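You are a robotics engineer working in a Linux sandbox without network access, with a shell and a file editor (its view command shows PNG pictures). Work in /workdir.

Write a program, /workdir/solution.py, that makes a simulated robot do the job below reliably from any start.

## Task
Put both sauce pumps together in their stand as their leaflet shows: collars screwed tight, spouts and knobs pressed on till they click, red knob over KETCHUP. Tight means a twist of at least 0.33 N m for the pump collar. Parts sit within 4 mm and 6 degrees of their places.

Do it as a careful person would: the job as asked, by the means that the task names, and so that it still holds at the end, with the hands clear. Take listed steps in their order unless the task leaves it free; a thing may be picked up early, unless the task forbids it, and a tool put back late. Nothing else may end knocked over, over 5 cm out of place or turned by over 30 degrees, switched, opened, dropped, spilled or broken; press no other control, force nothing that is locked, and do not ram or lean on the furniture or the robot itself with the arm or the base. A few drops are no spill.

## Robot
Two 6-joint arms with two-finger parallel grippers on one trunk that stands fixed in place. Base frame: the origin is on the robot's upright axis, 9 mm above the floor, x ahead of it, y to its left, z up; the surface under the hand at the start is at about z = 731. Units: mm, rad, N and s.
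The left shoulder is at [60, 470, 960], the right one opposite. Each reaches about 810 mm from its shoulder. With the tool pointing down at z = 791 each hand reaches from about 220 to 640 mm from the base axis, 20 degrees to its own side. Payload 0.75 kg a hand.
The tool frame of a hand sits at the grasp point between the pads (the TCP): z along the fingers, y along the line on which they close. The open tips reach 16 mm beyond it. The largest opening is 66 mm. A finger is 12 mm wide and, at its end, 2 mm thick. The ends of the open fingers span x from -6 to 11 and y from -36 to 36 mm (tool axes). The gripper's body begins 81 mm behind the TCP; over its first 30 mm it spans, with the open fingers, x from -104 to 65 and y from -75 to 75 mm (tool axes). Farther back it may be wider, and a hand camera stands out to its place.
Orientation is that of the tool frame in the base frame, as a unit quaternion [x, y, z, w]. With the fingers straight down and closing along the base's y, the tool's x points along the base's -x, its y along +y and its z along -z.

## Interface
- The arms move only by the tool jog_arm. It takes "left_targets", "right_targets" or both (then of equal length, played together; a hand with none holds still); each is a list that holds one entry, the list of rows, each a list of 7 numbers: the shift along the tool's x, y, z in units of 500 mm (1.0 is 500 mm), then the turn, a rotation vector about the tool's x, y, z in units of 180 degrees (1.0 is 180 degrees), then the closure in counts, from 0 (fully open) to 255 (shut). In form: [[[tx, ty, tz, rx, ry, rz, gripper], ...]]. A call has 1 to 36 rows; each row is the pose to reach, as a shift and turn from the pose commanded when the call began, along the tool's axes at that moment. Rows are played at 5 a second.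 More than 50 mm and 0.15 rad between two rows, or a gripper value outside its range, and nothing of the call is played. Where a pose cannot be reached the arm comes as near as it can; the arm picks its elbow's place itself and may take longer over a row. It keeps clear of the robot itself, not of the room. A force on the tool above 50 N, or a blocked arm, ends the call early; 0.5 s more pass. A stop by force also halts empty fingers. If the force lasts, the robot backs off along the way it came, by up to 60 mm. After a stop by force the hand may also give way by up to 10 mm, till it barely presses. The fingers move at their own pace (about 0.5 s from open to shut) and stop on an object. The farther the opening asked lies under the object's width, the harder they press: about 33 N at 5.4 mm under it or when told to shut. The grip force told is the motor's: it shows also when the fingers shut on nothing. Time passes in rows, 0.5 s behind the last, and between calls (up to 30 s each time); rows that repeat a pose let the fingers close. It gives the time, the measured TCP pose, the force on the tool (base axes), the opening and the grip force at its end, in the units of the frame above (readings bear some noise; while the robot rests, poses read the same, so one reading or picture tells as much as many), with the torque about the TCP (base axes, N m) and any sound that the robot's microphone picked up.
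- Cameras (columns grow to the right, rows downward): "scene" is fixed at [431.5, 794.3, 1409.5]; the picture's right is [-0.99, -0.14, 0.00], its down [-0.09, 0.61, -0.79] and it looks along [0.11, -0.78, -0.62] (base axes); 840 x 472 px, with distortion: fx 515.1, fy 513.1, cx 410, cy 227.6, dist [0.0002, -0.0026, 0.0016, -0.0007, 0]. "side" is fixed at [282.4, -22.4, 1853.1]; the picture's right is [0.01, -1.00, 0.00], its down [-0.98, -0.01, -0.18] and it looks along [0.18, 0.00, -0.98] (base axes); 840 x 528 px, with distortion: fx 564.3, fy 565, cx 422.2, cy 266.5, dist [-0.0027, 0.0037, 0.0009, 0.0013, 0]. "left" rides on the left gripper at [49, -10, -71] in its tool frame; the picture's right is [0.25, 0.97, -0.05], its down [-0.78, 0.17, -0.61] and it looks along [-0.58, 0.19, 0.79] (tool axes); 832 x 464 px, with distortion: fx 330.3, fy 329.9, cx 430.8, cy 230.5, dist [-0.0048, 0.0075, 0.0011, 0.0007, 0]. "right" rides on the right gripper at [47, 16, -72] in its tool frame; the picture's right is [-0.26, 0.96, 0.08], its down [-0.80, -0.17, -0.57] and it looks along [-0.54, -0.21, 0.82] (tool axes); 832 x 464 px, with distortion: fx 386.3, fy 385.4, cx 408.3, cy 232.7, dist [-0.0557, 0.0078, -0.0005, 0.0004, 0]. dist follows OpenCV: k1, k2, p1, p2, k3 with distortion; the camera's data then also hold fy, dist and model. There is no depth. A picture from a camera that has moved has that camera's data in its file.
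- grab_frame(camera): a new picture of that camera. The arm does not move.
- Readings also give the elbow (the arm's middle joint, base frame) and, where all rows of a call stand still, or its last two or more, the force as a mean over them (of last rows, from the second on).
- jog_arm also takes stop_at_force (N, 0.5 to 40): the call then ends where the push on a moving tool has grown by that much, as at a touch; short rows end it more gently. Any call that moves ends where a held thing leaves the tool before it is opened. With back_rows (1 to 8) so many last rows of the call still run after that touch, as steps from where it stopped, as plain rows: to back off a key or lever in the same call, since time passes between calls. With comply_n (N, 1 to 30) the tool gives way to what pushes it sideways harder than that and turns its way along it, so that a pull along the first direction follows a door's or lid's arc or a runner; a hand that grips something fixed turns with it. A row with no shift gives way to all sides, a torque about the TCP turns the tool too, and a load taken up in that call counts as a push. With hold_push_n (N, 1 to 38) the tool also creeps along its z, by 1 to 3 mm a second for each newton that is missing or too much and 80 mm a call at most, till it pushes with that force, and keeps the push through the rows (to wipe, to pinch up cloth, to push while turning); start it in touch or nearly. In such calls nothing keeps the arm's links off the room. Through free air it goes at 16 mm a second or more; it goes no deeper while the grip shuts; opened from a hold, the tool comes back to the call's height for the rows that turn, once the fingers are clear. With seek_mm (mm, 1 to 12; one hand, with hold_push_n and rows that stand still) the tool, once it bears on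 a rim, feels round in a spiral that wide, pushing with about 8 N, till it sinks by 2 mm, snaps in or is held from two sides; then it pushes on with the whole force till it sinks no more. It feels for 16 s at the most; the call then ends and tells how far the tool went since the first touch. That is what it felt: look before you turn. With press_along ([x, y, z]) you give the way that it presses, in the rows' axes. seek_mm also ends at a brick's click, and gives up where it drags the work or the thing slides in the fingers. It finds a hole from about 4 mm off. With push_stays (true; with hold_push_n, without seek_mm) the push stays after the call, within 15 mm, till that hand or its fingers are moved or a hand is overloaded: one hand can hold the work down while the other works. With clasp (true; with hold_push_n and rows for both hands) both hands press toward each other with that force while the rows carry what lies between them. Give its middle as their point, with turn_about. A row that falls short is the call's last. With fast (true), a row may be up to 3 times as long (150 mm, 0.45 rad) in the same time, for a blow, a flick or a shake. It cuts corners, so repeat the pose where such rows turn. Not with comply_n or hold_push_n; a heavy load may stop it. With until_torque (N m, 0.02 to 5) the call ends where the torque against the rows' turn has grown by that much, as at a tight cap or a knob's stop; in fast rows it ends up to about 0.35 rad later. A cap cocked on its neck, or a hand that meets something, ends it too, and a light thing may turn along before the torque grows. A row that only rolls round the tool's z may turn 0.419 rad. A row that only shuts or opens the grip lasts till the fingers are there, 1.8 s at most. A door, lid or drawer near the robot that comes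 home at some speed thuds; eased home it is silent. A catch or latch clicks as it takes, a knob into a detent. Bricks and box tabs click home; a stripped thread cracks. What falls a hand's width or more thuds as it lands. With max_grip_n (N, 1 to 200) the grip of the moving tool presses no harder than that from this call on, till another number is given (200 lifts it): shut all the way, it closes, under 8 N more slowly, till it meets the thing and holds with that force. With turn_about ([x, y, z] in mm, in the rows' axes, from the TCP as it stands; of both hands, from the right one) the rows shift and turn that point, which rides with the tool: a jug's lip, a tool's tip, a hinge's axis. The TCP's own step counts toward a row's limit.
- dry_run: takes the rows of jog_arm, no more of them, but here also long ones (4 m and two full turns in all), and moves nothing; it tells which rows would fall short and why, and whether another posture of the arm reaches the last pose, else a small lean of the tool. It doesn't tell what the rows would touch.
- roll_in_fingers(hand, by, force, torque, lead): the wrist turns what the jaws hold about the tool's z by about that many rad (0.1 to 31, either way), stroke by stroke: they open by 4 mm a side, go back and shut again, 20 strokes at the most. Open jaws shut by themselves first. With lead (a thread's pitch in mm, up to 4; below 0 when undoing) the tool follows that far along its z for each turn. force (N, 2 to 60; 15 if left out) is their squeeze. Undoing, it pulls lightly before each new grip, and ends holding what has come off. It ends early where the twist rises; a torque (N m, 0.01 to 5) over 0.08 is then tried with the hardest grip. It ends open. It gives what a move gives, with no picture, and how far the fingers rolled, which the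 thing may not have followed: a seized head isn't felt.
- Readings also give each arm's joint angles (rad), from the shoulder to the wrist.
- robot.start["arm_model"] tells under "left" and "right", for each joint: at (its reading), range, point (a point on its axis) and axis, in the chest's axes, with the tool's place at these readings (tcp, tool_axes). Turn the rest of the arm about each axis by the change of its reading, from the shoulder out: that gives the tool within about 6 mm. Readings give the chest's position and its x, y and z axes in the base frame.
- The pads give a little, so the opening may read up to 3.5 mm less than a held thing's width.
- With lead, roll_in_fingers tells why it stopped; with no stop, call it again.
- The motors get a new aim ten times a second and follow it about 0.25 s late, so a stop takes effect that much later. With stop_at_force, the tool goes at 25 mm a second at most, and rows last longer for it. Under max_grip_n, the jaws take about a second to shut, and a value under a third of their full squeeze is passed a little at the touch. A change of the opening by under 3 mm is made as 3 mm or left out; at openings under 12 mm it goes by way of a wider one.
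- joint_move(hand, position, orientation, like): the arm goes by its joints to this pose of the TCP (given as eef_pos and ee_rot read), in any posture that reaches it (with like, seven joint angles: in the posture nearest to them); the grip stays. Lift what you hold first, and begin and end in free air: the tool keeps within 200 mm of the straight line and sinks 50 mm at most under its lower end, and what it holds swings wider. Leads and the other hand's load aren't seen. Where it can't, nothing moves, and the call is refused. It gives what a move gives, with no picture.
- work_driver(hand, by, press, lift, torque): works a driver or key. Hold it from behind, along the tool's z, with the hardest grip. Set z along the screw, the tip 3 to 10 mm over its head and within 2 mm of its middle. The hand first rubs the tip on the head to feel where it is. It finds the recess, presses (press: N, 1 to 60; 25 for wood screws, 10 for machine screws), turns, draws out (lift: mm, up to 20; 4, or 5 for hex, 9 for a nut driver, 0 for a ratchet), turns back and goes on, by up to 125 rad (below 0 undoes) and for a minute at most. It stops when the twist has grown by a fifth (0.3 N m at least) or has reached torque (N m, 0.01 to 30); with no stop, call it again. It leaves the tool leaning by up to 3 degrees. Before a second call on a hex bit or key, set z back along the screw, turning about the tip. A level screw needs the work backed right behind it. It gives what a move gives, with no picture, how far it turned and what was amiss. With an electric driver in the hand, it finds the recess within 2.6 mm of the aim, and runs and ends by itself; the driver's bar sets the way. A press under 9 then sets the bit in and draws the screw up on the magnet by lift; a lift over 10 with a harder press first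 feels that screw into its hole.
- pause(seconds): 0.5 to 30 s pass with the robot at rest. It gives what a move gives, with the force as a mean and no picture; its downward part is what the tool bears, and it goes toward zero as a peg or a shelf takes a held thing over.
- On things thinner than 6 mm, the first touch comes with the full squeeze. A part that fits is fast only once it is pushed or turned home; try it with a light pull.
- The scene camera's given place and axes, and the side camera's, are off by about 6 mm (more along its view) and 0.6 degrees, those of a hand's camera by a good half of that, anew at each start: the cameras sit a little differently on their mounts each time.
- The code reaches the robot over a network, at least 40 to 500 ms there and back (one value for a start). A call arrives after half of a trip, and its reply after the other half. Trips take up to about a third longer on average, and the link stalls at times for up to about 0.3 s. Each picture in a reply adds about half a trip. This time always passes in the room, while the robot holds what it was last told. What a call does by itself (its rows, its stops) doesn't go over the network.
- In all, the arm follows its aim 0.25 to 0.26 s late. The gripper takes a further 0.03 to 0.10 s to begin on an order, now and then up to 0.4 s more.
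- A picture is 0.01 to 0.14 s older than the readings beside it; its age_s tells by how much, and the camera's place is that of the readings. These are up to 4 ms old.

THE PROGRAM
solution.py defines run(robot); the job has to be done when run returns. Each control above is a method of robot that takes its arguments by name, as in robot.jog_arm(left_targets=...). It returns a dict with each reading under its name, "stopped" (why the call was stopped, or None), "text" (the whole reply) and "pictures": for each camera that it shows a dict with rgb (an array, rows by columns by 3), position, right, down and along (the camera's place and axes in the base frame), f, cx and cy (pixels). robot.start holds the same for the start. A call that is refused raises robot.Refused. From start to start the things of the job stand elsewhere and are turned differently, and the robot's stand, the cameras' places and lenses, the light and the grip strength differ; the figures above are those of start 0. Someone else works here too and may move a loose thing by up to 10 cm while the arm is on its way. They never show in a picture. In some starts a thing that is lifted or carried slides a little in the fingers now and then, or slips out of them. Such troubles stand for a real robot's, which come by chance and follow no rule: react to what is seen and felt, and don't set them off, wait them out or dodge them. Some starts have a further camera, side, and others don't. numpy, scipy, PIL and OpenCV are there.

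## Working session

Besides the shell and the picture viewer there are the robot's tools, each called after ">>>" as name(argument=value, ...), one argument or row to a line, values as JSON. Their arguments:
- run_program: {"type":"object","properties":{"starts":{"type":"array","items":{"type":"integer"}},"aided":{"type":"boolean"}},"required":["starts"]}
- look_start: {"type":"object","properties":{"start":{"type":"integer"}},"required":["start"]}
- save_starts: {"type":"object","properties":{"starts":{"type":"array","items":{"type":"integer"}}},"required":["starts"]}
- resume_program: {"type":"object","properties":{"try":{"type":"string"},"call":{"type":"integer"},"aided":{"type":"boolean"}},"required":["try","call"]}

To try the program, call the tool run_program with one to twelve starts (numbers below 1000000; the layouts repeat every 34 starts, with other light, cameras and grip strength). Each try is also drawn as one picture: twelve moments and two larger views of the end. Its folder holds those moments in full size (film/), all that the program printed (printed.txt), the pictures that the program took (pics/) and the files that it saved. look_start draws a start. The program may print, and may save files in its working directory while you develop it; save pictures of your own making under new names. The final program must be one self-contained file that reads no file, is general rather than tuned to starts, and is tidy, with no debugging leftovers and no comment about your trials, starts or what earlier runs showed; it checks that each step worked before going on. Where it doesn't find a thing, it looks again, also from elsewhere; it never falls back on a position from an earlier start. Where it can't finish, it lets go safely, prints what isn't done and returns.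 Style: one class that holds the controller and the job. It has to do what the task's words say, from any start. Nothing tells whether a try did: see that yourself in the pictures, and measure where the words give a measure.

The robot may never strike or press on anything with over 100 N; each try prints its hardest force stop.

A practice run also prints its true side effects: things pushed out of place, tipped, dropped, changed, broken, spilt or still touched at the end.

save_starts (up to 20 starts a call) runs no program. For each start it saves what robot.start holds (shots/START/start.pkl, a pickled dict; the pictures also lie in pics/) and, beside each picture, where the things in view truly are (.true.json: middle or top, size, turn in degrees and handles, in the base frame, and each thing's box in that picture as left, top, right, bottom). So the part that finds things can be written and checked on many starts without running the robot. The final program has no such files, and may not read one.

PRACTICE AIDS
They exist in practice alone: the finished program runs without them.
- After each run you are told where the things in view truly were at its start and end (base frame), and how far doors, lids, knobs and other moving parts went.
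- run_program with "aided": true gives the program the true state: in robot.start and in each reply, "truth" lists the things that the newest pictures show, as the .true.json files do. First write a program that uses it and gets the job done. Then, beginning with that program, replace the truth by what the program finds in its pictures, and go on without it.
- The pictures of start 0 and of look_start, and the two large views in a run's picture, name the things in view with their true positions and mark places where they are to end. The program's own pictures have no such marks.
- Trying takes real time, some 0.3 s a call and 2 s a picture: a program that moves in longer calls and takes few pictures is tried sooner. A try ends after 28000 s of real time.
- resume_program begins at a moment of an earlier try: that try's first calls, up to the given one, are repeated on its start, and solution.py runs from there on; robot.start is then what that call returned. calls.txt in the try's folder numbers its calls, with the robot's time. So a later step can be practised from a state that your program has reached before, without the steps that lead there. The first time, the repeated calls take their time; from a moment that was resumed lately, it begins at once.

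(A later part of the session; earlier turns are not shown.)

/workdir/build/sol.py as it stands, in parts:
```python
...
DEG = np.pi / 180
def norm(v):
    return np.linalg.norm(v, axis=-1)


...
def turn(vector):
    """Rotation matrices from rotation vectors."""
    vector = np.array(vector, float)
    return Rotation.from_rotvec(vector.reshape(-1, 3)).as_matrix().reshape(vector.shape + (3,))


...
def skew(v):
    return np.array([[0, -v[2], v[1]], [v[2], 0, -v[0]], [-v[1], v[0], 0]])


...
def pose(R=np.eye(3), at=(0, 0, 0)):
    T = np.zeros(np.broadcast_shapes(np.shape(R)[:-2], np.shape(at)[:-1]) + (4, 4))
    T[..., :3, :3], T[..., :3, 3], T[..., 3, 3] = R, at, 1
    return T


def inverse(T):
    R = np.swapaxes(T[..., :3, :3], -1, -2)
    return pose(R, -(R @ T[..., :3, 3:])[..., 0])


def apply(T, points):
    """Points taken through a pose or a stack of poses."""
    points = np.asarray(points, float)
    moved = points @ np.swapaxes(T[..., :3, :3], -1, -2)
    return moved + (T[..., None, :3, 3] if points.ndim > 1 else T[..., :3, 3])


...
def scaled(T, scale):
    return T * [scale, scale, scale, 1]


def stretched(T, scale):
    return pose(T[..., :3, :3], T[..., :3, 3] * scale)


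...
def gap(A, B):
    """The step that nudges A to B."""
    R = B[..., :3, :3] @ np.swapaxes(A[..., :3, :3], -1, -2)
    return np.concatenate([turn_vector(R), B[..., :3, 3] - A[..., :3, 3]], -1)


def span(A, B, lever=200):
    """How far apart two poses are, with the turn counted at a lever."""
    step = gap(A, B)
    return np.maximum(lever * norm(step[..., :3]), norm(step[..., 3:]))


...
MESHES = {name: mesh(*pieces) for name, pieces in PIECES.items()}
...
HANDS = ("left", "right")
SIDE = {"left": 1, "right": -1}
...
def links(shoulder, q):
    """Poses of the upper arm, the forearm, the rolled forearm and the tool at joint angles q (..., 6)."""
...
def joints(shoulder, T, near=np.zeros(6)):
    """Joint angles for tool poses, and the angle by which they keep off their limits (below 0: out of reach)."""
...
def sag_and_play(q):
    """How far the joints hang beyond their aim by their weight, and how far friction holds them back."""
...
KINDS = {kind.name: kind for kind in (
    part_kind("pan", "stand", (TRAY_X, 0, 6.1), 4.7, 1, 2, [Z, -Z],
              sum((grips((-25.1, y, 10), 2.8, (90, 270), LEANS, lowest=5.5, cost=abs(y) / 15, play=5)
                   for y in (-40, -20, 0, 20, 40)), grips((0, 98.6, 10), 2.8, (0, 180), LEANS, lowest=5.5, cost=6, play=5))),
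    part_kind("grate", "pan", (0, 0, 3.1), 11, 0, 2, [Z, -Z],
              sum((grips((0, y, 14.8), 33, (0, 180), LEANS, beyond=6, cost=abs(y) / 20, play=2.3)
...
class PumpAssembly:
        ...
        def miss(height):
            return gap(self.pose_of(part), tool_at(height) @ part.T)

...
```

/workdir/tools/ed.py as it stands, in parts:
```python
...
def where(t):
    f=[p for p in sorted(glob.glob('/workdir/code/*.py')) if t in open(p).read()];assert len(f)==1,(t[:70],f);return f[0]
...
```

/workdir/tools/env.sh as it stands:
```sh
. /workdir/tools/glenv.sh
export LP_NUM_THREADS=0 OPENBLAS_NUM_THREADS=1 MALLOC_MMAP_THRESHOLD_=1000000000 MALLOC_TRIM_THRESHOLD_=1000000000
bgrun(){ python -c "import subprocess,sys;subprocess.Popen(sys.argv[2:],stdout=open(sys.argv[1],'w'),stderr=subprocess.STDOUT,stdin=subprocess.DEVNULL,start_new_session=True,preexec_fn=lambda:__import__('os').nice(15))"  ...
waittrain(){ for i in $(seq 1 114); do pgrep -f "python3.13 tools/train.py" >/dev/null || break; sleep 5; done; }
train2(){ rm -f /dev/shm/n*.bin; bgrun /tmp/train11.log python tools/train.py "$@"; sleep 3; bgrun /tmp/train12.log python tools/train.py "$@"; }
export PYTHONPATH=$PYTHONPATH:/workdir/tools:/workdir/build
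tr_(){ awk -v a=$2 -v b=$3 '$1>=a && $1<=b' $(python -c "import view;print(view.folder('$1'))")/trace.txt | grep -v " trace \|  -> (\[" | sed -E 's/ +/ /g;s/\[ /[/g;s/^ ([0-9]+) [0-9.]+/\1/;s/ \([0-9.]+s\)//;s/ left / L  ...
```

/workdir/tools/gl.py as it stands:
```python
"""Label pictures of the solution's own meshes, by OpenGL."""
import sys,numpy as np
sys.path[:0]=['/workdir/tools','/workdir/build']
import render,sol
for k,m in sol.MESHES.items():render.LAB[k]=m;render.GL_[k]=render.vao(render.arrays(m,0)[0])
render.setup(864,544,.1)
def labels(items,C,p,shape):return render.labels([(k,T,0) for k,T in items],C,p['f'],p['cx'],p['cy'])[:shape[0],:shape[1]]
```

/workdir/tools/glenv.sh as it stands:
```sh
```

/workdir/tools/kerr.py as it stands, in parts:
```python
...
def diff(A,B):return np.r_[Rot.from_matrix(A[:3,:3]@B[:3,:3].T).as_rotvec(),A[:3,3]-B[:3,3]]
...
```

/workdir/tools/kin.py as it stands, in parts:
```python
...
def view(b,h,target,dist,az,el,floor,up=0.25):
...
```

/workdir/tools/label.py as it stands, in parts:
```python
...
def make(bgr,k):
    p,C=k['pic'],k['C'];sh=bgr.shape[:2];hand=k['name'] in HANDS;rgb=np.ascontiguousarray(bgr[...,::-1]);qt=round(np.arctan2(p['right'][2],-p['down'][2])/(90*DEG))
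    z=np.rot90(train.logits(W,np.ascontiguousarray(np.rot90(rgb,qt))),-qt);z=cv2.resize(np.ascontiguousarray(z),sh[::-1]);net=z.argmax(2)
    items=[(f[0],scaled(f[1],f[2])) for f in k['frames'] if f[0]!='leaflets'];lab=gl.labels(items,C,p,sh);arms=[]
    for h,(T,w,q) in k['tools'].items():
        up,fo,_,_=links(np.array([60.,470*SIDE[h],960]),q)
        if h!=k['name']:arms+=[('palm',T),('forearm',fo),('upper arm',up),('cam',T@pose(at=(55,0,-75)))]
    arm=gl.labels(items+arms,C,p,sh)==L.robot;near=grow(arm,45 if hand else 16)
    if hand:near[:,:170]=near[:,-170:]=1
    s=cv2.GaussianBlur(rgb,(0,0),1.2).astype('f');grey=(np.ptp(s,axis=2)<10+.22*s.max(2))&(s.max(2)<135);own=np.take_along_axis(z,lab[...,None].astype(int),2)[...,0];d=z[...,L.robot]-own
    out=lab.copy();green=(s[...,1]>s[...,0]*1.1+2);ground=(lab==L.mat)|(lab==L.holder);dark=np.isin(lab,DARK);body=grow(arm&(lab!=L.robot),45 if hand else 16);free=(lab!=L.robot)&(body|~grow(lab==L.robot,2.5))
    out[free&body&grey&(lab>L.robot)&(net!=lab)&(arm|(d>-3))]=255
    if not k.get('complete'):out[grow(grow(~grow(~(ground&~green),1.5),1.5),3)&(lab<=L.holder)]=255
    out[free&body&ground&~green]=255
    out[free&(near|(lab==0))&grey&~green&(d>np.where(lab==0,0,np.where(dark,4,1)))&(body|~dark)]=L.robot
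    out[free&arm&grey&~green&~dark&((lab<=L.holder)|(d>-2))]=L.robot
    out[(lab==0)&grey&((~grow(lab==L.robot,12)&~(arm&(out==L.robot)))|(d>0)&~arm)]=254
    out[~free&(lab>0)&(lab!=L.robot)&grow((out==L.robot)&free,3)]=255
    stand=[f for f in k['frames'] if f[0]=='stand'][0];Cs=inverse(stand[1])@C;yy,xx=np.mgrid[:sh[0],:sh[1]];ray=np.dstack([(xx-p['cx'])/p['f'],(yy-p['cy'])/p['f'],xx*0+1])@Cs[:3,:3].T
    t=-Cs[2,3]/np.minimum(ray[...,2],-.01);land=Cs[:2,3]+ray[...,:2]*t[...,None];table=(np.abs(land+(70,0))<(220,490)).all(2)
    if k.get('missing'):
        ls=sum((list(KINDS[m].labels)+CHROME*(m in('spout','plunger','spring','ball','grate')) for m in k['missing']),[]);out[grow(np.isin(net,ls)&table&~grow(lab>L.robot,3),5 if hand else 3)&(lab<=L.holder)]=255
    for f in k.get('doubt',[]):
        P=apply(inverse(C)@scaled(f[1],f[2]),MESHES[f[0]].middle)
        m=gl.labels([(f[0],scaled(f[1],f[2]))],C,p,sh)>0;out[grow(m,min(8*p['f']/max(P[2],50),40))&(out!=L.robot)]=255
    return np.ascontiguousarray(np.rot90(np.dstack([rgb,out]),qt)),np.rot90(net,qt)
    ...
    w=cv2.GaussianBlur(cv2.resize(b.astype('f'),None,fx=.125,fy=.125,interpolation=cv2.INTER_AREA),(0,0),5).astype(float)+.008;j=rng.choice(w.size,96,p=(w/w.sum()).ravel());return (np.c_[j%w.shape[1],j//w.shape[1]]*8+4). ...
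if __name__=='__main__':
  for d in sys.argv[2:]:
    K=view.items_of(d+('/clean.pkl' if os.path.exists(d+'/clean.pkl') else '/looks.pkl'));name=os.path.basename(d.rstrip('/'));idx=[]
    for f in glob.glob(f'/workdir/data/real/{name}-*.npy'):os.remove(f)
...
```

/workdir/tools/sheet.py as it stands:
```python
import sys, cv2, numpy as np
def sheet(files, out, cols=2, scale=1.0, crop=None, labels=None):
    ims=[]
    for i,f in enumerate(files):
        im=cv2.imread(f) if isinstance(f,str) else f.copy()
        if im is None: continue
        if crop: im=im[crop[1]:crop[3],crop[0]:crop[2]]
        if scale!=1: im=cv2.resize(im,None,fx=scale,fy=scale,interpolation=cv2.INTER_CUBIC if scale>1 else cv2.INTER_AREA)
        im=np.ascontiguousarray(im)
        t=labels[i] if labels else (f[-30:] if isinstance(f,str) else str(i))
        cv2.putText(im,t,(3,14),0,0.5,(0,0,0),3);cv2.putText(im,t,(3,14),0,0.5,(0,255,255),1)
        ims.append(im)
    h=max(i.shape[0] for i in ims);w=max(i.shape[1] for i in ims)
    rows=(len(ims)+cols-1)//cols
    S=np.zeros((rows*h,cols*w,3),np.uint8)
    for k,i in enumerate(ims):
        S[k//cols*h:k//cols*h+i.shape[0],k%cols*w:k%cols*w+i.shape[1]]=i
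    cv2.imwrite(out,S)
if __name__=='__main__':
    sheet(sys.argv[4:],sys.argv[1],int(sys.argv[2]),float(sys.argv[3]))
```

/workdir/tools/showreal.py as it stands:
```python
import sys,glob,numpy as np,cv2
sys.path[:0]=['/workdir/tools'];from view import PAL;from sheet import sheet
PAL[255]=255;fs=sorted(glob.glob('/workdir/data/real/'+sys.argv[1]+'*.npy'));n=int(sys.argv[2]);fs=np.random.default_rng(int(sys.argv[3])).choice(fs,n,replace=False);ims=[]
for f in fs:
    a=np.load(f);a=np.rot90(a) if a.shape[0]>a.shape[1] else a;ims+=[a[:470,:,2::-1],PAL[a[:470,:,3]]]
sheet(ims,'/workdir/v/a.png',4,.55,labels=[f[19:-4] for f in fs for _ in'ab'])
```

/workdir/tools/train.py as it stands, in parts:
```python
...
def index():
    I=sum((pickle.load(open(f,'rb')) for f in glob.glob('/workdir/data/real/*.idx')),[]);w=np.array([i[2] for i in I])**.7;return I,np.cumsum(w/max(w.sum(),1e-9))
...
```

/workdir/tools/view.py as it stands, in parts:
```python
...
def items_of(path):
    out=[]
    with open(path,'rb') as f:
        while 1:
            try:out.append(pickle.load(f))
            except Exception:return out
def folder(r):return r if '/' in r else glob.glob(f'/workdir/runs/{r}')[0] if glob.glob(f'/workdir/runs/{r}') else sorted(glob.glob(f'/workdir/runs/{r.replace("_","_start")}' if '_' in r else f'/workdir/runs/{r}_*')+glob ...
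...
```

```bash
cd /workdir && . tools/env.sh && python - <<'E'
import view,numpy as np
from sol import *
K=view.items_of('runs/016_start20/looks.pkl');print(len(K))
k=K[60];print(k['n'],k['name']);
for t in k['truth']:print({a:b for a,b in t.items() if a not in('box','handles')})
for f in k['frames']:
    if f[0] in KINDS or f[0]=='stand':
        V=apply(scaled(f[1],f[2]),MESHES[f[0]].V);print(f[0],apply(scaled(f[1],f[2]),MESHES[f[0]].middle).round(),f[3],end='; ')
E
ls data/real/*.idx | wc -l; for r in runs/015* runs/016*; do echo $r $(ls $r/pics/*.png | wc -l); done
```

```text
248
135 left
{'name': 'drip pan', 'centre': [491.0, -77.0, 763.0], 'size': [193.0, 51.0, 14.0], 'yaw': -95.0, 'tilt': 0, 'foot_top_z': [756.0, 770.0]}
{'name': 'drip grate', 'centre': [491.0, -78.0, 768.0], 'size': [183.0, 42.0, 15.0], 'yaw': 85.0, 'tilt': 0, 'foot_top_z': [760.0, 775.0]}
{'name': 'pump barrel', 'centre': [577.0, 87.0, 794.0], 'size': [34.0, 34.0, 92.0], 'yaw': -135.0, 'tilt': 0, 'foot_top_z': [748.0, 840.0]}
{'name': 'valve ball', 'centre': [471.0, 81.0, 756.0], 'size': [15.0, 15.0, 15.0], 'yaw': 137.0, 'tilt': 0, 'foot_top_z': [748.0, 764.0]}
{'name': 'pump spring', 'centre': [584.0, 236.0, 772.0], 'size': [20.0, 19.0, 48.0], 'yaw': -96.0, 'tilt': 0, 'foot_top_z': [748.0, 797.0]}
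{'name': 'pump plunger', 'centre': [433.0, 42.0, 784.0], 'size': [20.0, 20.0, 71.0], 'yaw': 57.0, 'tilt': 0, 'foot_top_z': [748.0, 819.0]}
{'name': 'sauce jar', 'centre': [587.0, -30.0, 801.0], 'size': [87.0, 97.0, 89.0], 'yaw': 85.0, 'tilt': 0, 'foot_top_z': [756.0, 845.0]}
{'name': 'pump lid', 'centre': [683.0, 238.0, 760.0], 'size': [91.0, 101.0, 24.0], 'yaw': -86.0, 'tilt': 0, 'foot_top_z': [748.0, 772.0]}
{'name': 'pump barrel', 'centre': [548.0, -250.0, 794.0], 'size': [34.0, 34.0, 92.0], 'yaw': -137.0, 'tilt': 0, 'foot_top_z': [748.0, 840.0]}
{'name': 'valve ball', 'centre': [599.0, -474.0, 756.0], 'size': [15.0, 15.0, 15.0], 'yaw': 175.0, 'tilt': 0, 'foot_top_z': [748.0, 764.0]}
{'name': 'pump spring', 'centre': [416.0, -165.0, 772.0], 'size': [20.0, 19.0, 48.0], 'yaw': -171.0, 'tilt': 0, 'foot_top_z': [748.0, 797.0]}
{'name': 'pump plunger', 'centre': [447.0, -440.0, 784.0], 'size': [20.0, 20.0, 71.0], 'yaw': -152.0, 'tilt': 0, 'foot_top_z': [748.0, 819.0]}
{'name': 'sauce jar', 'centre': [578.0, -135.0, 878.0], 'size': [87.0, 97.0, 89.0], 'yaw': 85.0, 'tilt': 0, 'foot_top_z': [833.0, 923.0]}
{'name': 'pump lid', 'centre': [630.0, -392.0, 760.0], 'size': [91.0, 101.0, 24.0], 'yaw': -103.0, 'tilt': 0, 'foot_top_z': [748.0, 772.0]}
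{'name': 'pump collar', 'centre': [521.0, 94.0, 761.0], 'size': [47.0, 47.0, 26.0], 'yaw': 67.0, 'tilt': 0, 'foot_top_z': [748.0, 774.0]}
{'name': 'pump spout', 'centre': [572.0, 282.0, 776.0], 'size': [16.0, 74.0, 57.0], 'yaw': -95.0, 'tilt': 2, 'foot_top_z': [746.0, 805.0]}
stand [551. -86. 789.] None; pan [495. -82. 762.] 0.013333333333333334; grate [492. -83. 766.] 0.3392857142857143; jar [589. -36. 800.] 0.5666666666666667; jar [ 578. -141.  878.] 0.545045045045045; lid [ 628. -399.  759.] 0.8161764705882353; lid [688. 231. 761.] None; barrel [580.  81. 794.] None; barrel [ 547. -256.  794.] 0.7833333333333333; spout [ 507. -446.  775.] None; spout [579. 276. 776.] None; plunger [435.  38. 783.] None; plunger [ 444. -444.  783.] None; collar [ 488. -271.  760.] None; collar [524.  89. 761.] None; spring [589. 231. 772.] None; spring [ 416. -169.  771.] 0.8604651162790697; knob [ 480. -333.  762.] None; knob [532. 185. 763.] None; ball [474.  77. 756.] None; ball [ 596. -481.  754.] 0.7; 57
runs/015_start1 18
runs/015_start3 26
runs/015_start4 62
runs/015_start6 13
runs/016_start18 87
runs/016_start20 248
runs/016_start29 267
runs/016_start4 333
```

```bash
cd /workdir && . tools/env.sh && cat > tools/clean.py <<'E'
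"""python tools/clean.py RUN... : looks.pkl -> clean.pkl (poses checked by the truth or in hindsight)"""
import sys,pickle,view,numpy as np
from sol import *
def mid(f):
    if f[0]=='spout':V=apply(scaled(f[1],f[2]),MESHES[f[0]].V);return (V.min(0)+V.max(0))/2 if 0 else apply(scaled(f[1],f[2]),MESHES[f[0]].middle)
    return apply(scaled(f[1],f[2]),MESHES[f[0]].middle)
def residuals(k):
    """frame number -> (distance, tilt difference) for parts that the truth lists"""
    P=[f for f in k['frames'] if f[0] in KINDS];pairs=[];lost=set()
    for t in k.get('truth') or []:
        kind=t['name'].split()[-1];fs=[f for f in P if f[0]==kind]
        if kind not in KINDS:continue
        f=min(fs,key=lambda f:norm(mid(f)-t['centre']),default=None)
        if f is None or norm(mid(f)-t['centre'])>35:lost.add(kind)
        else:pairs.append((f,t))
    if len(pairs)<4:return {},lost
    A=np.array([mid(f) for f,t in pairs]);B=np.array([t['centre'] for f,t in pairs]);w=np.ones(len(A));c=A.mean(0)
    J=np.concatenate([np.c_[-skew(a-c),np.eye(3),(a-c)] for a in A])
    for s in(10,5,3,2,2):
        W=np.repeat(w,3);x=np.linalg.solve(J.T@(J*W[:,None])+np.diag([1e4]*3+[1e-3]*3+[1e4]),J.T@(W*(B-A).ravel()));r=B-A-(J@x).reshape(-1,3);w=1/(1+(norm(r)/s)**2)**2
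    return {f[4]:(e,0 if f[0]=='ball' else abs(np.degrees(np.arccos(min(abs(f[1][2,2]),1)))-min(t['tilt'],180-t['tilt']))) for (f,t),e in zip(pairs,r)},lost
def root(k):return [f for f in k['frames'] if f[0]=='mat'][0]
if __name__=='__main__':
  for run in sys.argv[1:]:
    d=view.folder(run);K=view.items_of(d+'/looks.pkl');first=next((k for k in K if sum(f[0] in KINDS for f in k['frames'])>10),None)
    if first is None:continue
    for k in K:
        if not any(f[0] in KINDS for f in k['frames']):
            r0,r1=root(first),root(k);k['frames']+=[(f[0],r1[1]@stretched(inverse(r0[1])@f[1],r1[2]/r0[2]),r1[2],None,f[4],False) for f in first['frames'] if f[0] in KINDS];k['early']=1
    later={};out=[];stat={};last=None
    for k in K[::-1]:
        res,lost=residuals(k);k['doubt']=[];miss=set(lost);R=inverse(root(k)[1]);P=[f for f in k['frames'] if f[0] in KINDS]
        for f in P:
            at=apply(R,mid(f));ok=f[3] is not None and f[3]>.42
            if f[4] in res:ok=norm(res[f[4]][0])<3.3 and res[f[4]][1]<5.5 or f[3] is not None and f[3]>.55
            elif not ok and not f[5]:ok=f[4] in later and norm(later[f[4]]-at)<2.5 or f[3] is None and f[4] not in later
            if ok and(f[3] is not None or f[4] in res) and not f[5]:later[f[4]]=at
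            if not ok:
                k['doubt'].append(f);miss.add(f[0])
                if f[3] is not None:stat[f[0]]=stat.get(f[0],0)+1
        miss|={n for n,kind in KINDS.items() if sum(f[0]==n for f in P)<len(kind.bays)}
        k['missing']=list(miss);k['complete']=not miss;k['quality']=(1,100)
        if k.get('early') or sum(f[3] is not None for f in k['doubt'])>2:continue
        out.append(k)
    out=out[::-1]
    for k in out:k['weight']=1.5/sum(np.exp(-(span(k['C'],j['C'])/15)**2) for j in out if j['name']==k['name'] and abs(j['n']-k['n'])<120)
    out=[k for k in out if k['weight']>.25 or np.random.random()<k['weight']*4]
    for k in out:k['weight']=max(k['weight'],.25)
    pickle.Pickler;f=open(d+'/clean.pkl','wb');[pickle.dump(k,f) for k in out];f.close();print(run,len(out),'of',len(K),'doubts',stat)
E
python tools/clean.py 015_1 015_3 015_4 015_6 016_18 016_20 016_29 016_4 && (python tools/label.py n2 runs/015_start{1,3,4,6} runs/016_start{18,20} & python tools/label.py n2 runs/016_start{29,4}; wait); python tools/showreal.py 016 12 1
```

```text
015_1 8 of 18 doubts {}
015_3 16 of 26 doubts {'jar': 12, 'spout': 2}
015_4 50 of 62 doubts {'spout': 8}
015_6 3 of 13 doubts {}
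016_18 71 of 87 doubts {}
016_20 213 of 248 doubts {'plunger': 38, 'knob': 6, 'spout': 3, 'barrel': 2}
016_29 218 of 266 doubts {'plunger': 98, 'collar': 9, 'barrel': 2, 'grate': 1}
016_4 222 of 333 doubts {'pan': 37, 'grate': 37, 'lid': 139, 'plunger': 165, 'collar': 111, 'knob': 6, 'spout': 33, 'jar': 2, 'barrel': 6}
015_start1 8 of 8; 015_start3 16 of 16; 015_start4 50 of 50; 015_start6 3 of 3; 016_start18 71 of 71; 016_start29 218 of 218; 016_start20 213 of 213; 016_start4 222 of 222; 
```

View /workdir/v/a.png

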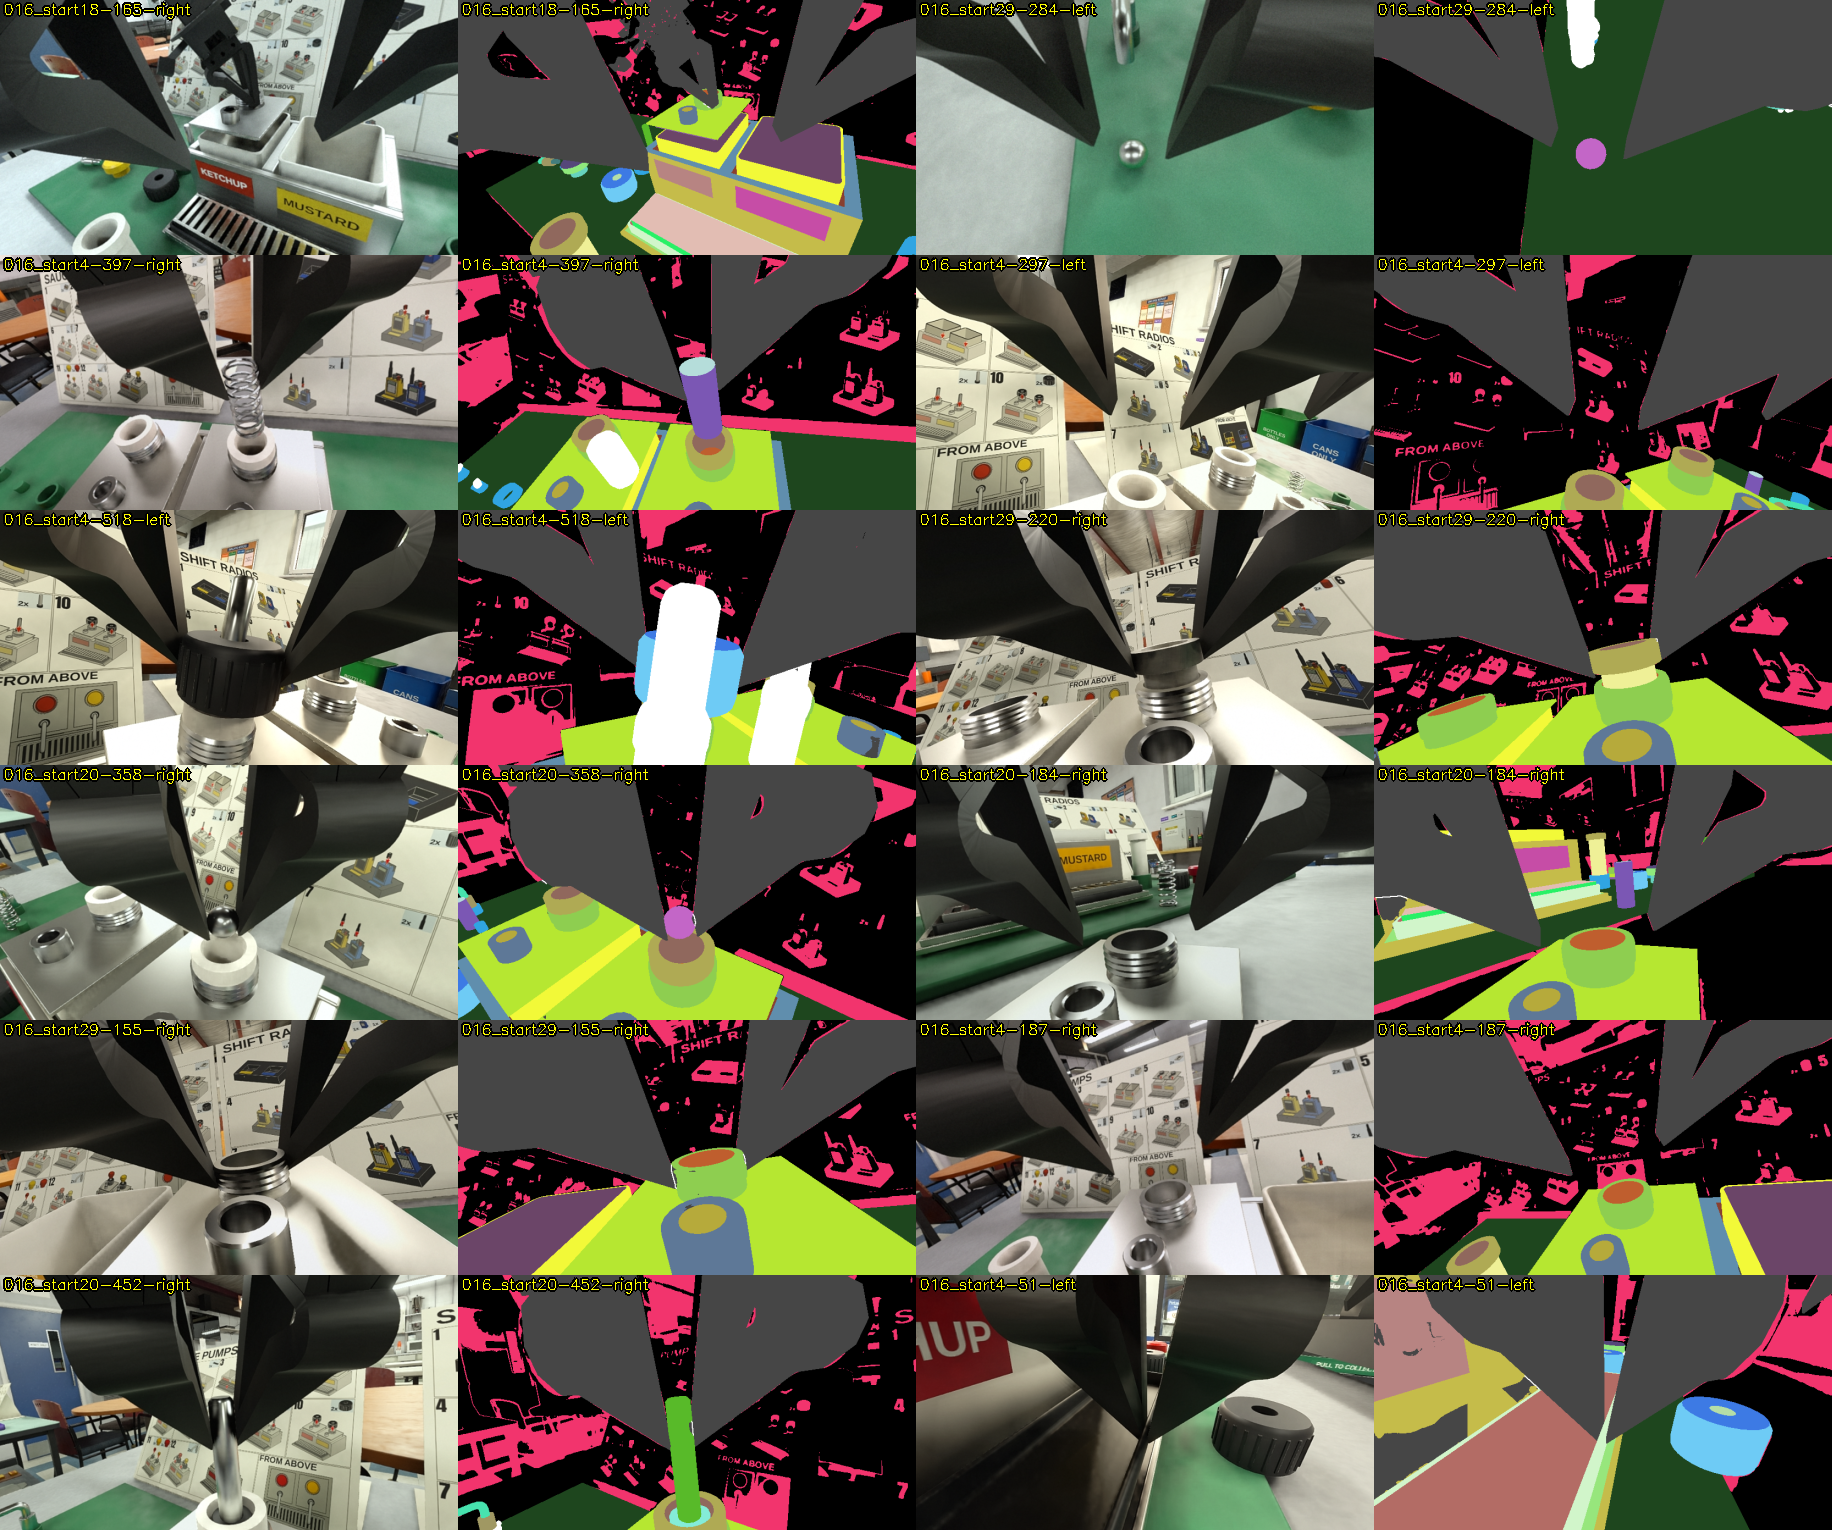

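```bash
cd /workdir && . tools/env.sh && sed -i 's/    if hand:near\[:,:170\]=near\[:,-170:\]=1/    if hand:near[:,:170]|=lab[:,:170]<=L.holder;near[:,-170:]|=lab[:,-170:]<=L.holder/' tools/label.py && sed -i "s/        if k.get('early') or sum/        if k.get('early') or any(f[0] in('lid','jar') and f[3] is not None for f in k['doubt']) or sum/" tools/clean.py && python tools/clean.py 015_3 016_4 && (python tools/label.py n2 runs/015_start{1,3,4,6} runs/016_start{18,20} >/dev/null & python tools/label.py n2 runs/016_start{29,4}; wait); history | tail -1; tail -3 /tmp/train11.log; python - <<'E'
import train,numpy as np
I,c=train.index();w=np.diff(np.r_[0,c]);print(len(I),sum(x for i,x in zip(I,w) if '/01' in i[0]))
E
grep -n "xx" runs/016_start{4,29,20}/trace.txt | grep -v "xx put_in" | cut -c1-150 | head -20
```

```text
015_3 4 of 26 doubts {'jar': 12, 'spout': 2}
016_4 214 of 333 doubts {'pan': 37, 'grate': 37, 'lid': 139, 'plunger': 165, 'collar': 111, 'knob': 6, 'spout': 33, 'jar': 2, 'barrel': 6}
016_start29 218 of 218; 016_start4 214 of 214; 3499 [0.824  0.4851] 554
4000 [0.7829 0.4422] 631
4507 [0.726  0.4085] 707
1302 0.5432655707407663
runs/016_start4/trace.txt:324: 146  281.6    xx pick RuntimeError('the way to the lid is blocked')
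runs/016_start4/trace.txt:761: 358  673.7    xx insert RuntimeError('the spring does not go in')
runs/016_start4/trace.txt:2087: 967 2220.9    xx insert RuntimeError('the knob does not go in')
runs/016_start4/trace.txt:2161: 997 2273.5     xx press RuntimeError('the knob does not click')
runs/016_start4/trace.txt:2162: 997 2273.5    xx insert RuntimeError('the knob does not click')
runs/016_start4/trace.txt:2173:1001 2285.4      xx glide RuntimeError('the right arm was stopped: stopped in row 6 (right hand): the force on the tool
runs/016_start4/trace.txt:2174:1001 2285.4     xx close_in RuntimeError('the right arm was stopped: stopped in row 6 (right hand): the force on the to
runs/016_start4/trace.txt:2175:1001 2285.4    xx set_down RuntimeError('the right arm was stopped: stopped in row 6 (right hand): the force on the too
runs/016_start4/trace.txt:2237:1026 2327.5     xx press RuntimeError('the knob does not click')
runs/016_start4/trace.txt:2238:1026 2327.5    xx insert RuntimeError('the knob does not click')
runs/016_start4/trace.txt:2249:1030 2339.1      xx glide RuntimeError('the right arm was stopped: stopped in row 9 (right hand): the force on the tool
runs/016_start4/trace.txt:2250:1030 2339.1     xx close_in RuntimeError('the right arm was stopped: stopped in row 9 (right hand): the force on the to
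runs/016_start4/trace.txt:2251:1030 2339.1    xx set_down RuntimeError('the right arm was stopped: stopped in row 9 (right hand): the force on the too
runs/016_start4/trace.txt:2310:1055 2381.3     xx press RuntimeError('the knob does not click')
runs/016_start4/trace.txt:2311:1055 2381.3    xx insert RuntimeError('the knob does not click')
runs/016_start4/trace.txt:2322:1059 2394.5      xx glide RuntimeError('the right arm was stopped: stopped in row 8 (right hand): the force on the tool
runs/016_start4/trace.txt:2323:1059 2394.5     xx close_in RuntimeError('the right arm was stopped: stopped in row 8 (right hand): the force on the to
runs/016_start4/trace.txt:2324:1059 2394.5    xx set_down RuntimeError('the right arm was stopped: stopped in row 8 (right hand): the force on the too
runs/016_start4/trace.txt:2377:1082 2434.3     xx press RuntimeError('the knob does not click')
runs/016_start4/trace.txt:2378:1082 2434.3    xx insert RuntimeError('the knob does not click')
```

```bash
cd /workdir && . tools/env.sh && train2 n3 7000 .0025 .65 data/n2.npy; tr_ 016_4 138 150 170; echo; tr_ 016_4 333 346 170; echo;  tr_ 016_4 984 1001 200; grep -n "xx" runs/016_start29/trace.txt | head -3 | cut -c1-150
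```

```text
138 open_to R 13.69 -> 14.0
139 glide R [556.3 -141.3 890.7] t15 a-4 err [-0.8 -0.3 -1.9] [-0.1 0.4 -0.2] F [0.7 0.7 -2.3] Mz -0.09 w 14.0
141 look R L stand 0.61 pan23:0.39 jar26:0.62 lid27:0.37 spo31:0.42 spr38:0.53
141 -> [0.4 0.3 0.7 0.9 0.1 1.6]
141 put_in lid 1
141 choose lid 1 -> lid#28 
141 plan lid#28 [564.4 2. 836.6] t180 a-61 4 -> {cost=9.05 arm=left grip=294 spot=[302.7 14.9 739.6] t180 a-61}
141 pick L lid#28 294
142 travel L [617.2 279.6 824.8] t0 a-30 err [1.2 -0. 4.1] 
143 look L stand 0.88 lid28:0.89
144 glide L [616.1 279.4 791.7] t0 a-55 err [0.7 0.7 1.6] [-0. -0.3 -0.3] F [1.1 -0.2 2.8] Mz -0.06 w 52.9
145 look L stand 0.81 lid28:0.85
146 glide L [616.1 279.4 775.7] t0 a-22 err [3. -0.1 3.5] [-0.3 -0.8 -0.3] F [-2. 1.1 1.9] Mz -0.07 w 52.9
146 -> False
146 xx pick RuntimeError('the way to the lid is blocked')
147 glide L [618.9 279.4 814.3] t1 a-18 err [-0.2 0.5 -1.2] [0.2 0.3 -0.1] F [1.1 -0.5 -4.2] Mz -0.02 w 52.9
147 choose lid 1 -> lid#28 
147 plan lid#28 [564.5 1.9 836.7] t180 a-80 6 -> {cost=11.05 arm=left grip=294 spot=[302.8 14.8 739.6] t180 a-80}
147 pick L lid#28 294
148 travel L [617.2 279.8 822.6] t1 a-24 err [1.1 0.4 1.8] 
149 look L stand 0.87 lid28:0.93
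150 glide L [616.2 279.4 791.7] t0 a-42 err [-0.2 0.6 1. ] [0. -0.1 -0.3] F [0. 0.2 2.9] Mz -0.09 w 52.9

333 travel R [358.5 -440.5 1093. ] t23 a5 err [1.2 -0.4 0.1] 
334 travel L [578.1 3.3 933.7] t40 a-46 err [-0.8 -1.4 -0.2] 
334 watch R [581.5 1.9 870.3] arr(3, 6) 30
335 travel R [494.9 -115.2 957. ] t27 a58 err [-1. -0.9 -0.8] 
337 look L R stand 0.67 pan23:0.57 spo32:0.43 spr37:0.40 spr38:0.51 held [580.4 0.1 885.5] tilt 0.9 yaw -45.9
338 glide L [578.7 4.4 922.1] t41 a-45 err [0.3 -0.1 -0.6] [0.1 0.1 -0.3] F [12. -10.7 -0.9] Mz -0.04 w 17.8
340 look L R stand 0.64 spo32:0.42 spr37:0.22 spr38:0.42 held [582. 1.8 873.8] tilt 0.2 yaw -45.7
341 glide L [578.7 4.5 912.6] t41 a-45 err [1.8 -0.6 6. ] [-0.2 -0.6 -0.2] F [3. -1.3 6.1] Mz -0.03 w 17.8
342 glide L [578.7 4.5 922.1] t41 a-45 err [0.2 0.8 -1.4] [0.3 0.1 -0.2] F [1.8 -0.7 -3.6] Mz -0.06 w 17.8
343 glide L [578.7 4.5 922.1] t41 a-45 err [0.5 0.7 1.9] [-0.1 -0.2 -0. ] F [5.9 -4.7 -1.2] Mz -0.07 w 17.8
344 glide L [578.7 4.5 922.1] t41 a-45 err [-0.1 0.1 1.9] [-0. -0.2 0. ] F [-4.7 6. 1. ] Mz -0.07 w 17.8
345 glide L [578.7 4.5 922.1] t41 a-45 err [-1.1 -0.5 -1. ] [-0. 0.2 0.1] F [-10.2 9.4 -1.3] Mz -0.08 w 17.8

984 glide R [575.8 3.8 939.2] t51 a19 err [-0.2 0.6 -1.4] [0.2 -0.1 0.1] F [10. 11.2 -1.6] Mz -0.05 w 38.3
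986 look R L stand 0.12 pan23:0.00 gra24:0.00 lid27:0.00 lid28:0.04 spo31:0.00 plu33:0.11 col35:0.00 col36:0.05 kno39:0.47 held [582.1 6.3 909.3] tilt 0.1 yaw 19.3
986 find spout#31 0.00 [530.3 -314.1 758.3] tilt 92.7 yaw 53.0 
986 press right
987 glide R [575.5 4.3 937.7] t52 a20 err [-1.5 -1.2 -3.2] [0.1 0.7 -0.5] F [0. 1.1 0.1] Mz -0.07 w 38.3 [-0. -0. -4.]
988 glide R [575.5 4.3 934.5] t52 a20 err [-4.1 -3.4 -20.4] [-0.7 2.6 -0.9] F [-2.8 -2.7 3.1] Mz -0.05 w 38.3 [-0. -0. -8.]
989 glide R [575.5 4.3 914.1] t52 a20 err [-3.3 -1.1 -1.3] [-0. 1.2 -0.8] F [-6.2 -2.8 20.1] Mz 0.01 w 38.3 [-0. -0. -12.]
990 glide R [575.5 4.3 912.8] t52 a20 err [-3.6 -0.6 -0.8] [0.8 1.3 -1. ] F [-1.7 1.3 22.5] Mz 0.06 w 38.3 [-0. -0. -16.]
991 glide R [575.5 4.3 912. ] t52 a20 err [-4.1 -0.6 -0.4] [0.9 1.8 -1.2] F [-7. -5.8 22.6] Mz 0.01 w 38.3 [-0. -0. -20.]
992 glide R [575.5 4.3 911.6] t52 a20 err [-4.6 -0.6 -0.6] [1.2 2.1 -1.3] F [-7.4 -7.2 27.8] Mz 0.12 w 38.3 [-0. -0. -24.]
993 glide R [575.5 4.3 911. ] t52 a20 err [-5. -0.7 -0.5] [1.5 2.4 -1.5] F [-7.3 -5.4 30.8] Mz 0.15 w 38.3 [-0. -0. -28.]
994 glide R [575.5 4.3 910.5] t52 a20 err [-5. -0.6 -0.3] [1.9 2.8 -1.7] F [-8.3 -7.9 34.6] Mz -0.02 w 38.3 [-0. -0. -32.]
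995 glide R [575.5 4.3 910.1] t52 a20 err [-5.3 -0.6 -0.3] [2.2 3.1 -1.9] F [-5. -4.9 39.9] Mz 0.19 w 38.3 [-0. -0. -36.]
996 glide R [575.5 4.3 909.8] t52 a20 err [-6.1 -0.4 -0.4] [2.5 3.4 -2. ] F [0.9 3.7 45.1] Mz 0.07 w 38.3 [-0. -0. -40.]
997 glide R [575.5 4.3 909.4] t52 a20 err [-2.8 3.7 3.1] [0.5 0.2 0.1] F [-4.6 -4. 2.4] Mz -0.08 w 38.3 [0. 0. 0.]
997 xx press RuntimeError('the knob does not click')
997 xx insert RuntimeError('the knob does not click')
998 glide R [572.6 7.9 932.5] t52 a20 err [-0.8 -0.1 -3.2] [-0.3 0.4 0.1] F [1.7 1.7 -3.6] Mz 0.06 w 38.3
998 set_down R arr(39, 4, 4)
998 carry R arr(39, 4, 4) 30
999 travel R [348.6 -244.8 808.6] t38 a-122 err [2.7 -4.9 11.9] 
1000 2282.2 look R stand 0.61 kno39:0.12 held [333.7 -269.1 801.8] tilt 90.0 yaw 57.9
1001 2285.4 !! stopped in row 6 (right hand): the force on the tool passed its limit at 55 N (the readings are from after the stop); the commanded pose is now the measured one
1001 2285.4 xx glide RuntimeError('the R arm was stopped: stopped in row 6 (right hand): the force on the tool passed its limit at 55 N (the readings are from after the stop); the commanded pose is no
1001 2285.4 xx close_in RuntimeError('the R arm was stopped: stopped in row 6 (right hand): the force on the tool passed its limit at 55 N (the readings are from after the stop); the commanded pose is
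1001 2285.4 xx set_down RuntimeError('the R arm was stopped: stopped in row 6 (right hand): the force on the tool passed its limit at 55 N (the readings are from after the stop); the commanded pose is
1001 2285.4 insert R 1
1001 2285.4 carry R arr(1, 4, 4) 19
124:  50   92.2    xx pick RuntimeError('the grate has moved')
705: 342  574.1    xx pick RuntimeError('the way to the spring is blocked')
955: 469  774.9    xx insert RuntimeError('the collar does not go in')
```

```bash
cd /workdir && . tools/env.sh && cat > tools/lag.py <<'E'
import view,sys,numpy as np
from sol import *
np.set_printoptions(precision=2,suppress=True,linewidth=160)
def series(run):
    d=view.folder(run);out=[];aim={};q={}
    for n,name,k,r in view.items_of(d+'/calls.pkl'):
        if name not in('jog_arm','joint_move'):continue
        h=k.get('hand') or ('left' if 'left_targets' in k else 'right');sh=np.array([60.,470*SIDE[h],960])
        R=pose(Rotation.from_quat(r[h+'_ee_rot']).as_matrix(),r[h+'_eef_pos']);qq=np.delete(r[h+'_joint angles'],2)*np.where([1,0,0,1,0,1],-SIDE[h],1);qq=joints(sh,R,qq)[0]
        if name=='joint_move':aim[h]=pose(Rotation.from_quat(k['orientation']).as_matrix(),k['position'])
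        else:
            t=np.array(k[h+'_targets'][0]);A=aim[h]@pose(turn(t[:,3:6]*np.pi),t[:,:3]*500);qa=joints(sh,np.r_[aim[h][None],A],qq)[0];aim[h]=R if r['stopped'] else A[-1]
            out.append(Record(n=n,h=h,qa=qa,q=qq,q0=q.get(h,qq),stopped=r['stopped'],w=r[h+'_gripper_width'],g=t[-1,6],F=r[h+'_contact_force'],M=r[h+'_moment'],text=r['text'],sh=sh,run=run))
        q[h]=qq
    return out
if __name__=='__main__':
    for s in series(sys.argv[1]):
        if int(sys.argv[2])<=s.n<=int(sys.argv[3]) and s.h[0]==sys.argv[4]:
            sag,play=sag_and_play(s.q);mv=s.q-s.q0
            print(s.n,len(s.qa)-1,'moved',mv/DEG,'res',(s.q-s.qa[-1]-sag+np.sign(mv)*play)/DEG*(np.abs(mv)>.05*DEG),'q',s.q[[1,2,4]])
E
grep -n "xx" runs/016_start18/trace.txt | head -3 | cut -c1-100; python tools/lag.py 016_18 160 200 r; python tools/lag.py 016_4 130 153 l
```

```text
340: 144  214.3      xx travel RuntimeError('the left arm was stopped: stopped in row 5 (left hand):
341: 144  214.3     xx carry RuntimeError('the left arm was stopped: stopped in row 5 (left hand): t
342: 144  214.3    xx insert RuntimeError('the left arm was stopped: stopped in row 5 (left hand): t
163 15 moved [ 40.5   54.07 -31.92  -1.46 -26.24   2.41] res [ 0.05  0.55 -1.05 -0.42  0.76 -0.18] q [0.5  1.38 0.75]
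186 15 moved [-34.8   18.58 -11.27   3.79 -10.78  -6.26] res [-0.07  0.56 -1.35  0.19  0.63 -0.26] q [0.82 1.19 0.56]
188 5 moved [ 0.12  3.84 -2.06 -0.22 -1.89  0.31] res [-0.04  0.5  -1.53  0.05  1.04 -0.1 ] q [0.89 1.15 0.53]
189 4 moved [ 0.06 -4.31  2.76 -0.17  1.67  0.14] res [ 0.04  0.51 -1.35 -0.07  0.97  0.12] q [0.82 1.2  0.56]
191 5 moved [ 0.05  4.1  -2.31  0.05 -2.27 -0.07] res [ 0.    0.32 -0.96  0.32  0.43 -0.21] q [0.89 1.16 0.52]
192 4 moved [ 0.   -4.12  2.21 -0.19  1.91 -0.16] res [ 0.    0.51 -1.34 -0.06  0.61 -0.42] q [0.82 1.2  0.55]
194 5 moved [ 0.    4.14 -2.64 -0.48 -1.36  0.75] res [ 0.    0.41 -1.55 -0.19  1.11 -0.14] q [0.89 1.15 0.53]
195 4 moved [ 0.05 -4.27  2.86 -0.22  1.42  0.28] res [ 0.02  0.46 -1.27 -0.5   0.8   0.22] q [0.81 1.2  0.56]
197 5 moved [ 0.    4.36 -2.65 -0.14 -1.71  0.16] res [-0.    0.62 -1.58 -0.41  1.03  0.11] q [0.89 1.15 0.53]
198 4 moved [ 0.07 -4.28  2.59  0.18  1.57 -0.  ] res [ 0.05  0.65 -1.56  0.05  0.85 -0.  ] q [0.82 1.2  0.55]
200 5 moved [-0.07  4.46 -2.96 -0.35 -1.48 -0.  ] res [-0.23  0.65 -1.65 -0.81  0.92  0.  ] q [0.89 1.15 0.53]
142 16 moved [ 32.98  23.03 -35.99  -2.08  39.84 -32.61] res [ 0.14 -0.09 -0.54 -0.2   0.38  0.36] q [1.04 0.64 1.48]
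144 5 moved [-0.02  1.59  2.84  0.06 -4.53  0.03] res [ 0.   -0.33  0.42  0.22 -0.34  0.  ] q [1.07 0.69 1.4 ]
146 4 moved [ 0.    1.36  0.02  0.02 -1.9  -0.02] res [ 0.   -0.47  0.    0.   -0.68  0.  ] q [1.1  0.69 1.37]
147 6 moved [ 0.01 -2.28 -2.02  0.09  4.61  0.06] res [ 0.    0.28 -0.36  0.24  0.33  0.25] q [1.06 0.66 1.45]
148 2 moved [ 0.   -1.01  0.15 -0.16  0.9   0.03] res [ 0.   -0.44  1.3  -0.14 -0.6   0.  ] q [1.04 0.66 1.46]
150 5 moved [-0.04  2.04  1.75  0.05 -3.38 -0.09] res [ 0.   -0.43  0.6   0.   -0.34  0.49] q [1.07 0.69 1.41]
152 4 moved [ 0.01  1.73 -0.36  0.   -1.37 -0.01] res [ 0.   -0.22  0.12 -0.   -0.17  0.  ] q [1.1  0.68 1.38]
153 2 moved [-0.06  0.25 -0.45  0.2   0.3  -0.55] res [ 0.07  0.04 -0.33  0.17  0.34  0.02] q [1.11 0.68 1.39]
```

```bash
cd /workdir && . tools/env.sh && python - <<'E'
import lag,re,collections,numpy as np
from sol import *
T=collections.Counter()
for run in('016_18','016_4','016_29','016_20'):
    S=lag.series(run)
    for s in S:T[re.sub(r'-?\d+(\.\d+)?','#',s.text.split('\ntime')[0].split('time:')[0]).replace('left','H').replace('right','H')[:260]]+=1
    for h in HANDS:
        o=[]
        for s in S:
            if s.h==h and s.n<470 and (np.abs(s.q-s.q0)[[1,2,4]]>.6*DEG).all() and len(s.qa)>3:
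                sag,play=sag_and_play(s.q);mv=s.qa[-1]-s.qa[max(-6,1-len(s.qa))];e=gap(links(s.sh,s.qa[-1]+sag-np.sign(mv)*play*(np.abs(s.q-s.q0)>.1*DEG))[3],links(s.sh,s.q)[3]);o.append(np.r_[s.n,e[3:],e[:3]/DEG])
        o=np.array(o);print(run,h,' '.join(f'{int(c[0,0])}:{np.median(c[:,1:4],0).round(1)}'.replace(' ',',').replace(',,',',') for c in np.array_split(o,len(o)//7)))
for t,n in T.most_common(8):print(n,repr(t))
E
```

```text
016_18 left 3:[-1.1,-0.5,0.1] 54:[-0.7,0.4,-0.3] 102:[0.5,0.9,0.4] 146:[-0.1,0.3,-0.8]
016_18 right 11:[,0.1,-0.7,-0.3] 69:[-1.5,0.3,-0.3] 125:[3.4,0.1,1.4] 192:[,4.,-0.4,1.8] 203:[3.2,1.5,1.6]
016_4 left 3:[-0.4,0.2,0.3] 68:[,0.6,0.8,-0.1] 144:[,0.6,1.,-0.1] 172:[-0.5,-0.6,0.3] 240:[-0.,-0.5,0.1] 307:[-0.6,-0.8,0.6] 383:[-0.2,-0.5,-0.1]
016_4 right 11:[-0.1,0.3,0.,] 92:[-0.6,-0.5,-0.5] 165:[,0.2,-0.3,-0.6] 243:[-0.5,-0.6,-1.1] 301:[-0.9,0.2,-0.3] 390:[-0.6,-0.9,-1.7] 435:[-0.6,-0.8,-1.,]
016_29 left 3:[-0.,,0.4,-0.2] 49:[-0.6,0.2,-0.3] 114:[-0.9,0.8,-0.,] 148:[-0.1,-0.2,-0.3] 226:[,0.6,0.4,-0.6] 283:[-1.,-0.1,-0.5] 325:[-0.3,0.2,-0.9] 371:[-0.1,0.3,-0.3] 418:[0.,0.3,1.7]
016_29 right 11:[0.2,0.1,0.2] 56:[-0.,-0.3,-0.4] 100:[,0.5,-0.3,0.3] 144:[-0.2,0.4,0.9] 208:[-0.2,-0.3,0.3] 261:[,0.1,-0.,,0.3] 321:[-0.2,-0.1,0.3] 378:[-0.3,0.2,-0.3]
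016_20 left 3:[-0.4,-0.2,0.6] 27:[-0.6,0.6,-0.3] 72:[-0.4,-0.4,-0.5] 94:[0.3,1.,0.6] 162:[0.,0.4,0.1] 243:[-0.5,0.9,-0.,] 306:[-0.4,0.7,0.2] 377:[,0.2,1.1,-0.4]
016_20 right 13:[-0.5,0.5,-0.1] 87:[,0.2,-0.1,1.1] 112:[,0.,,0.1,-1.4] 165:[-0.4,-0.3,-0.,] 193:[-0.7,-0.1,-1.2] 224:[-0.3,0.4,-1.,] 291:[,0.3,-1.3,-0.8] 368:[-0.4,0.4,0.,] 432:[,0.3,0.,-0.5]
1639 ''
```

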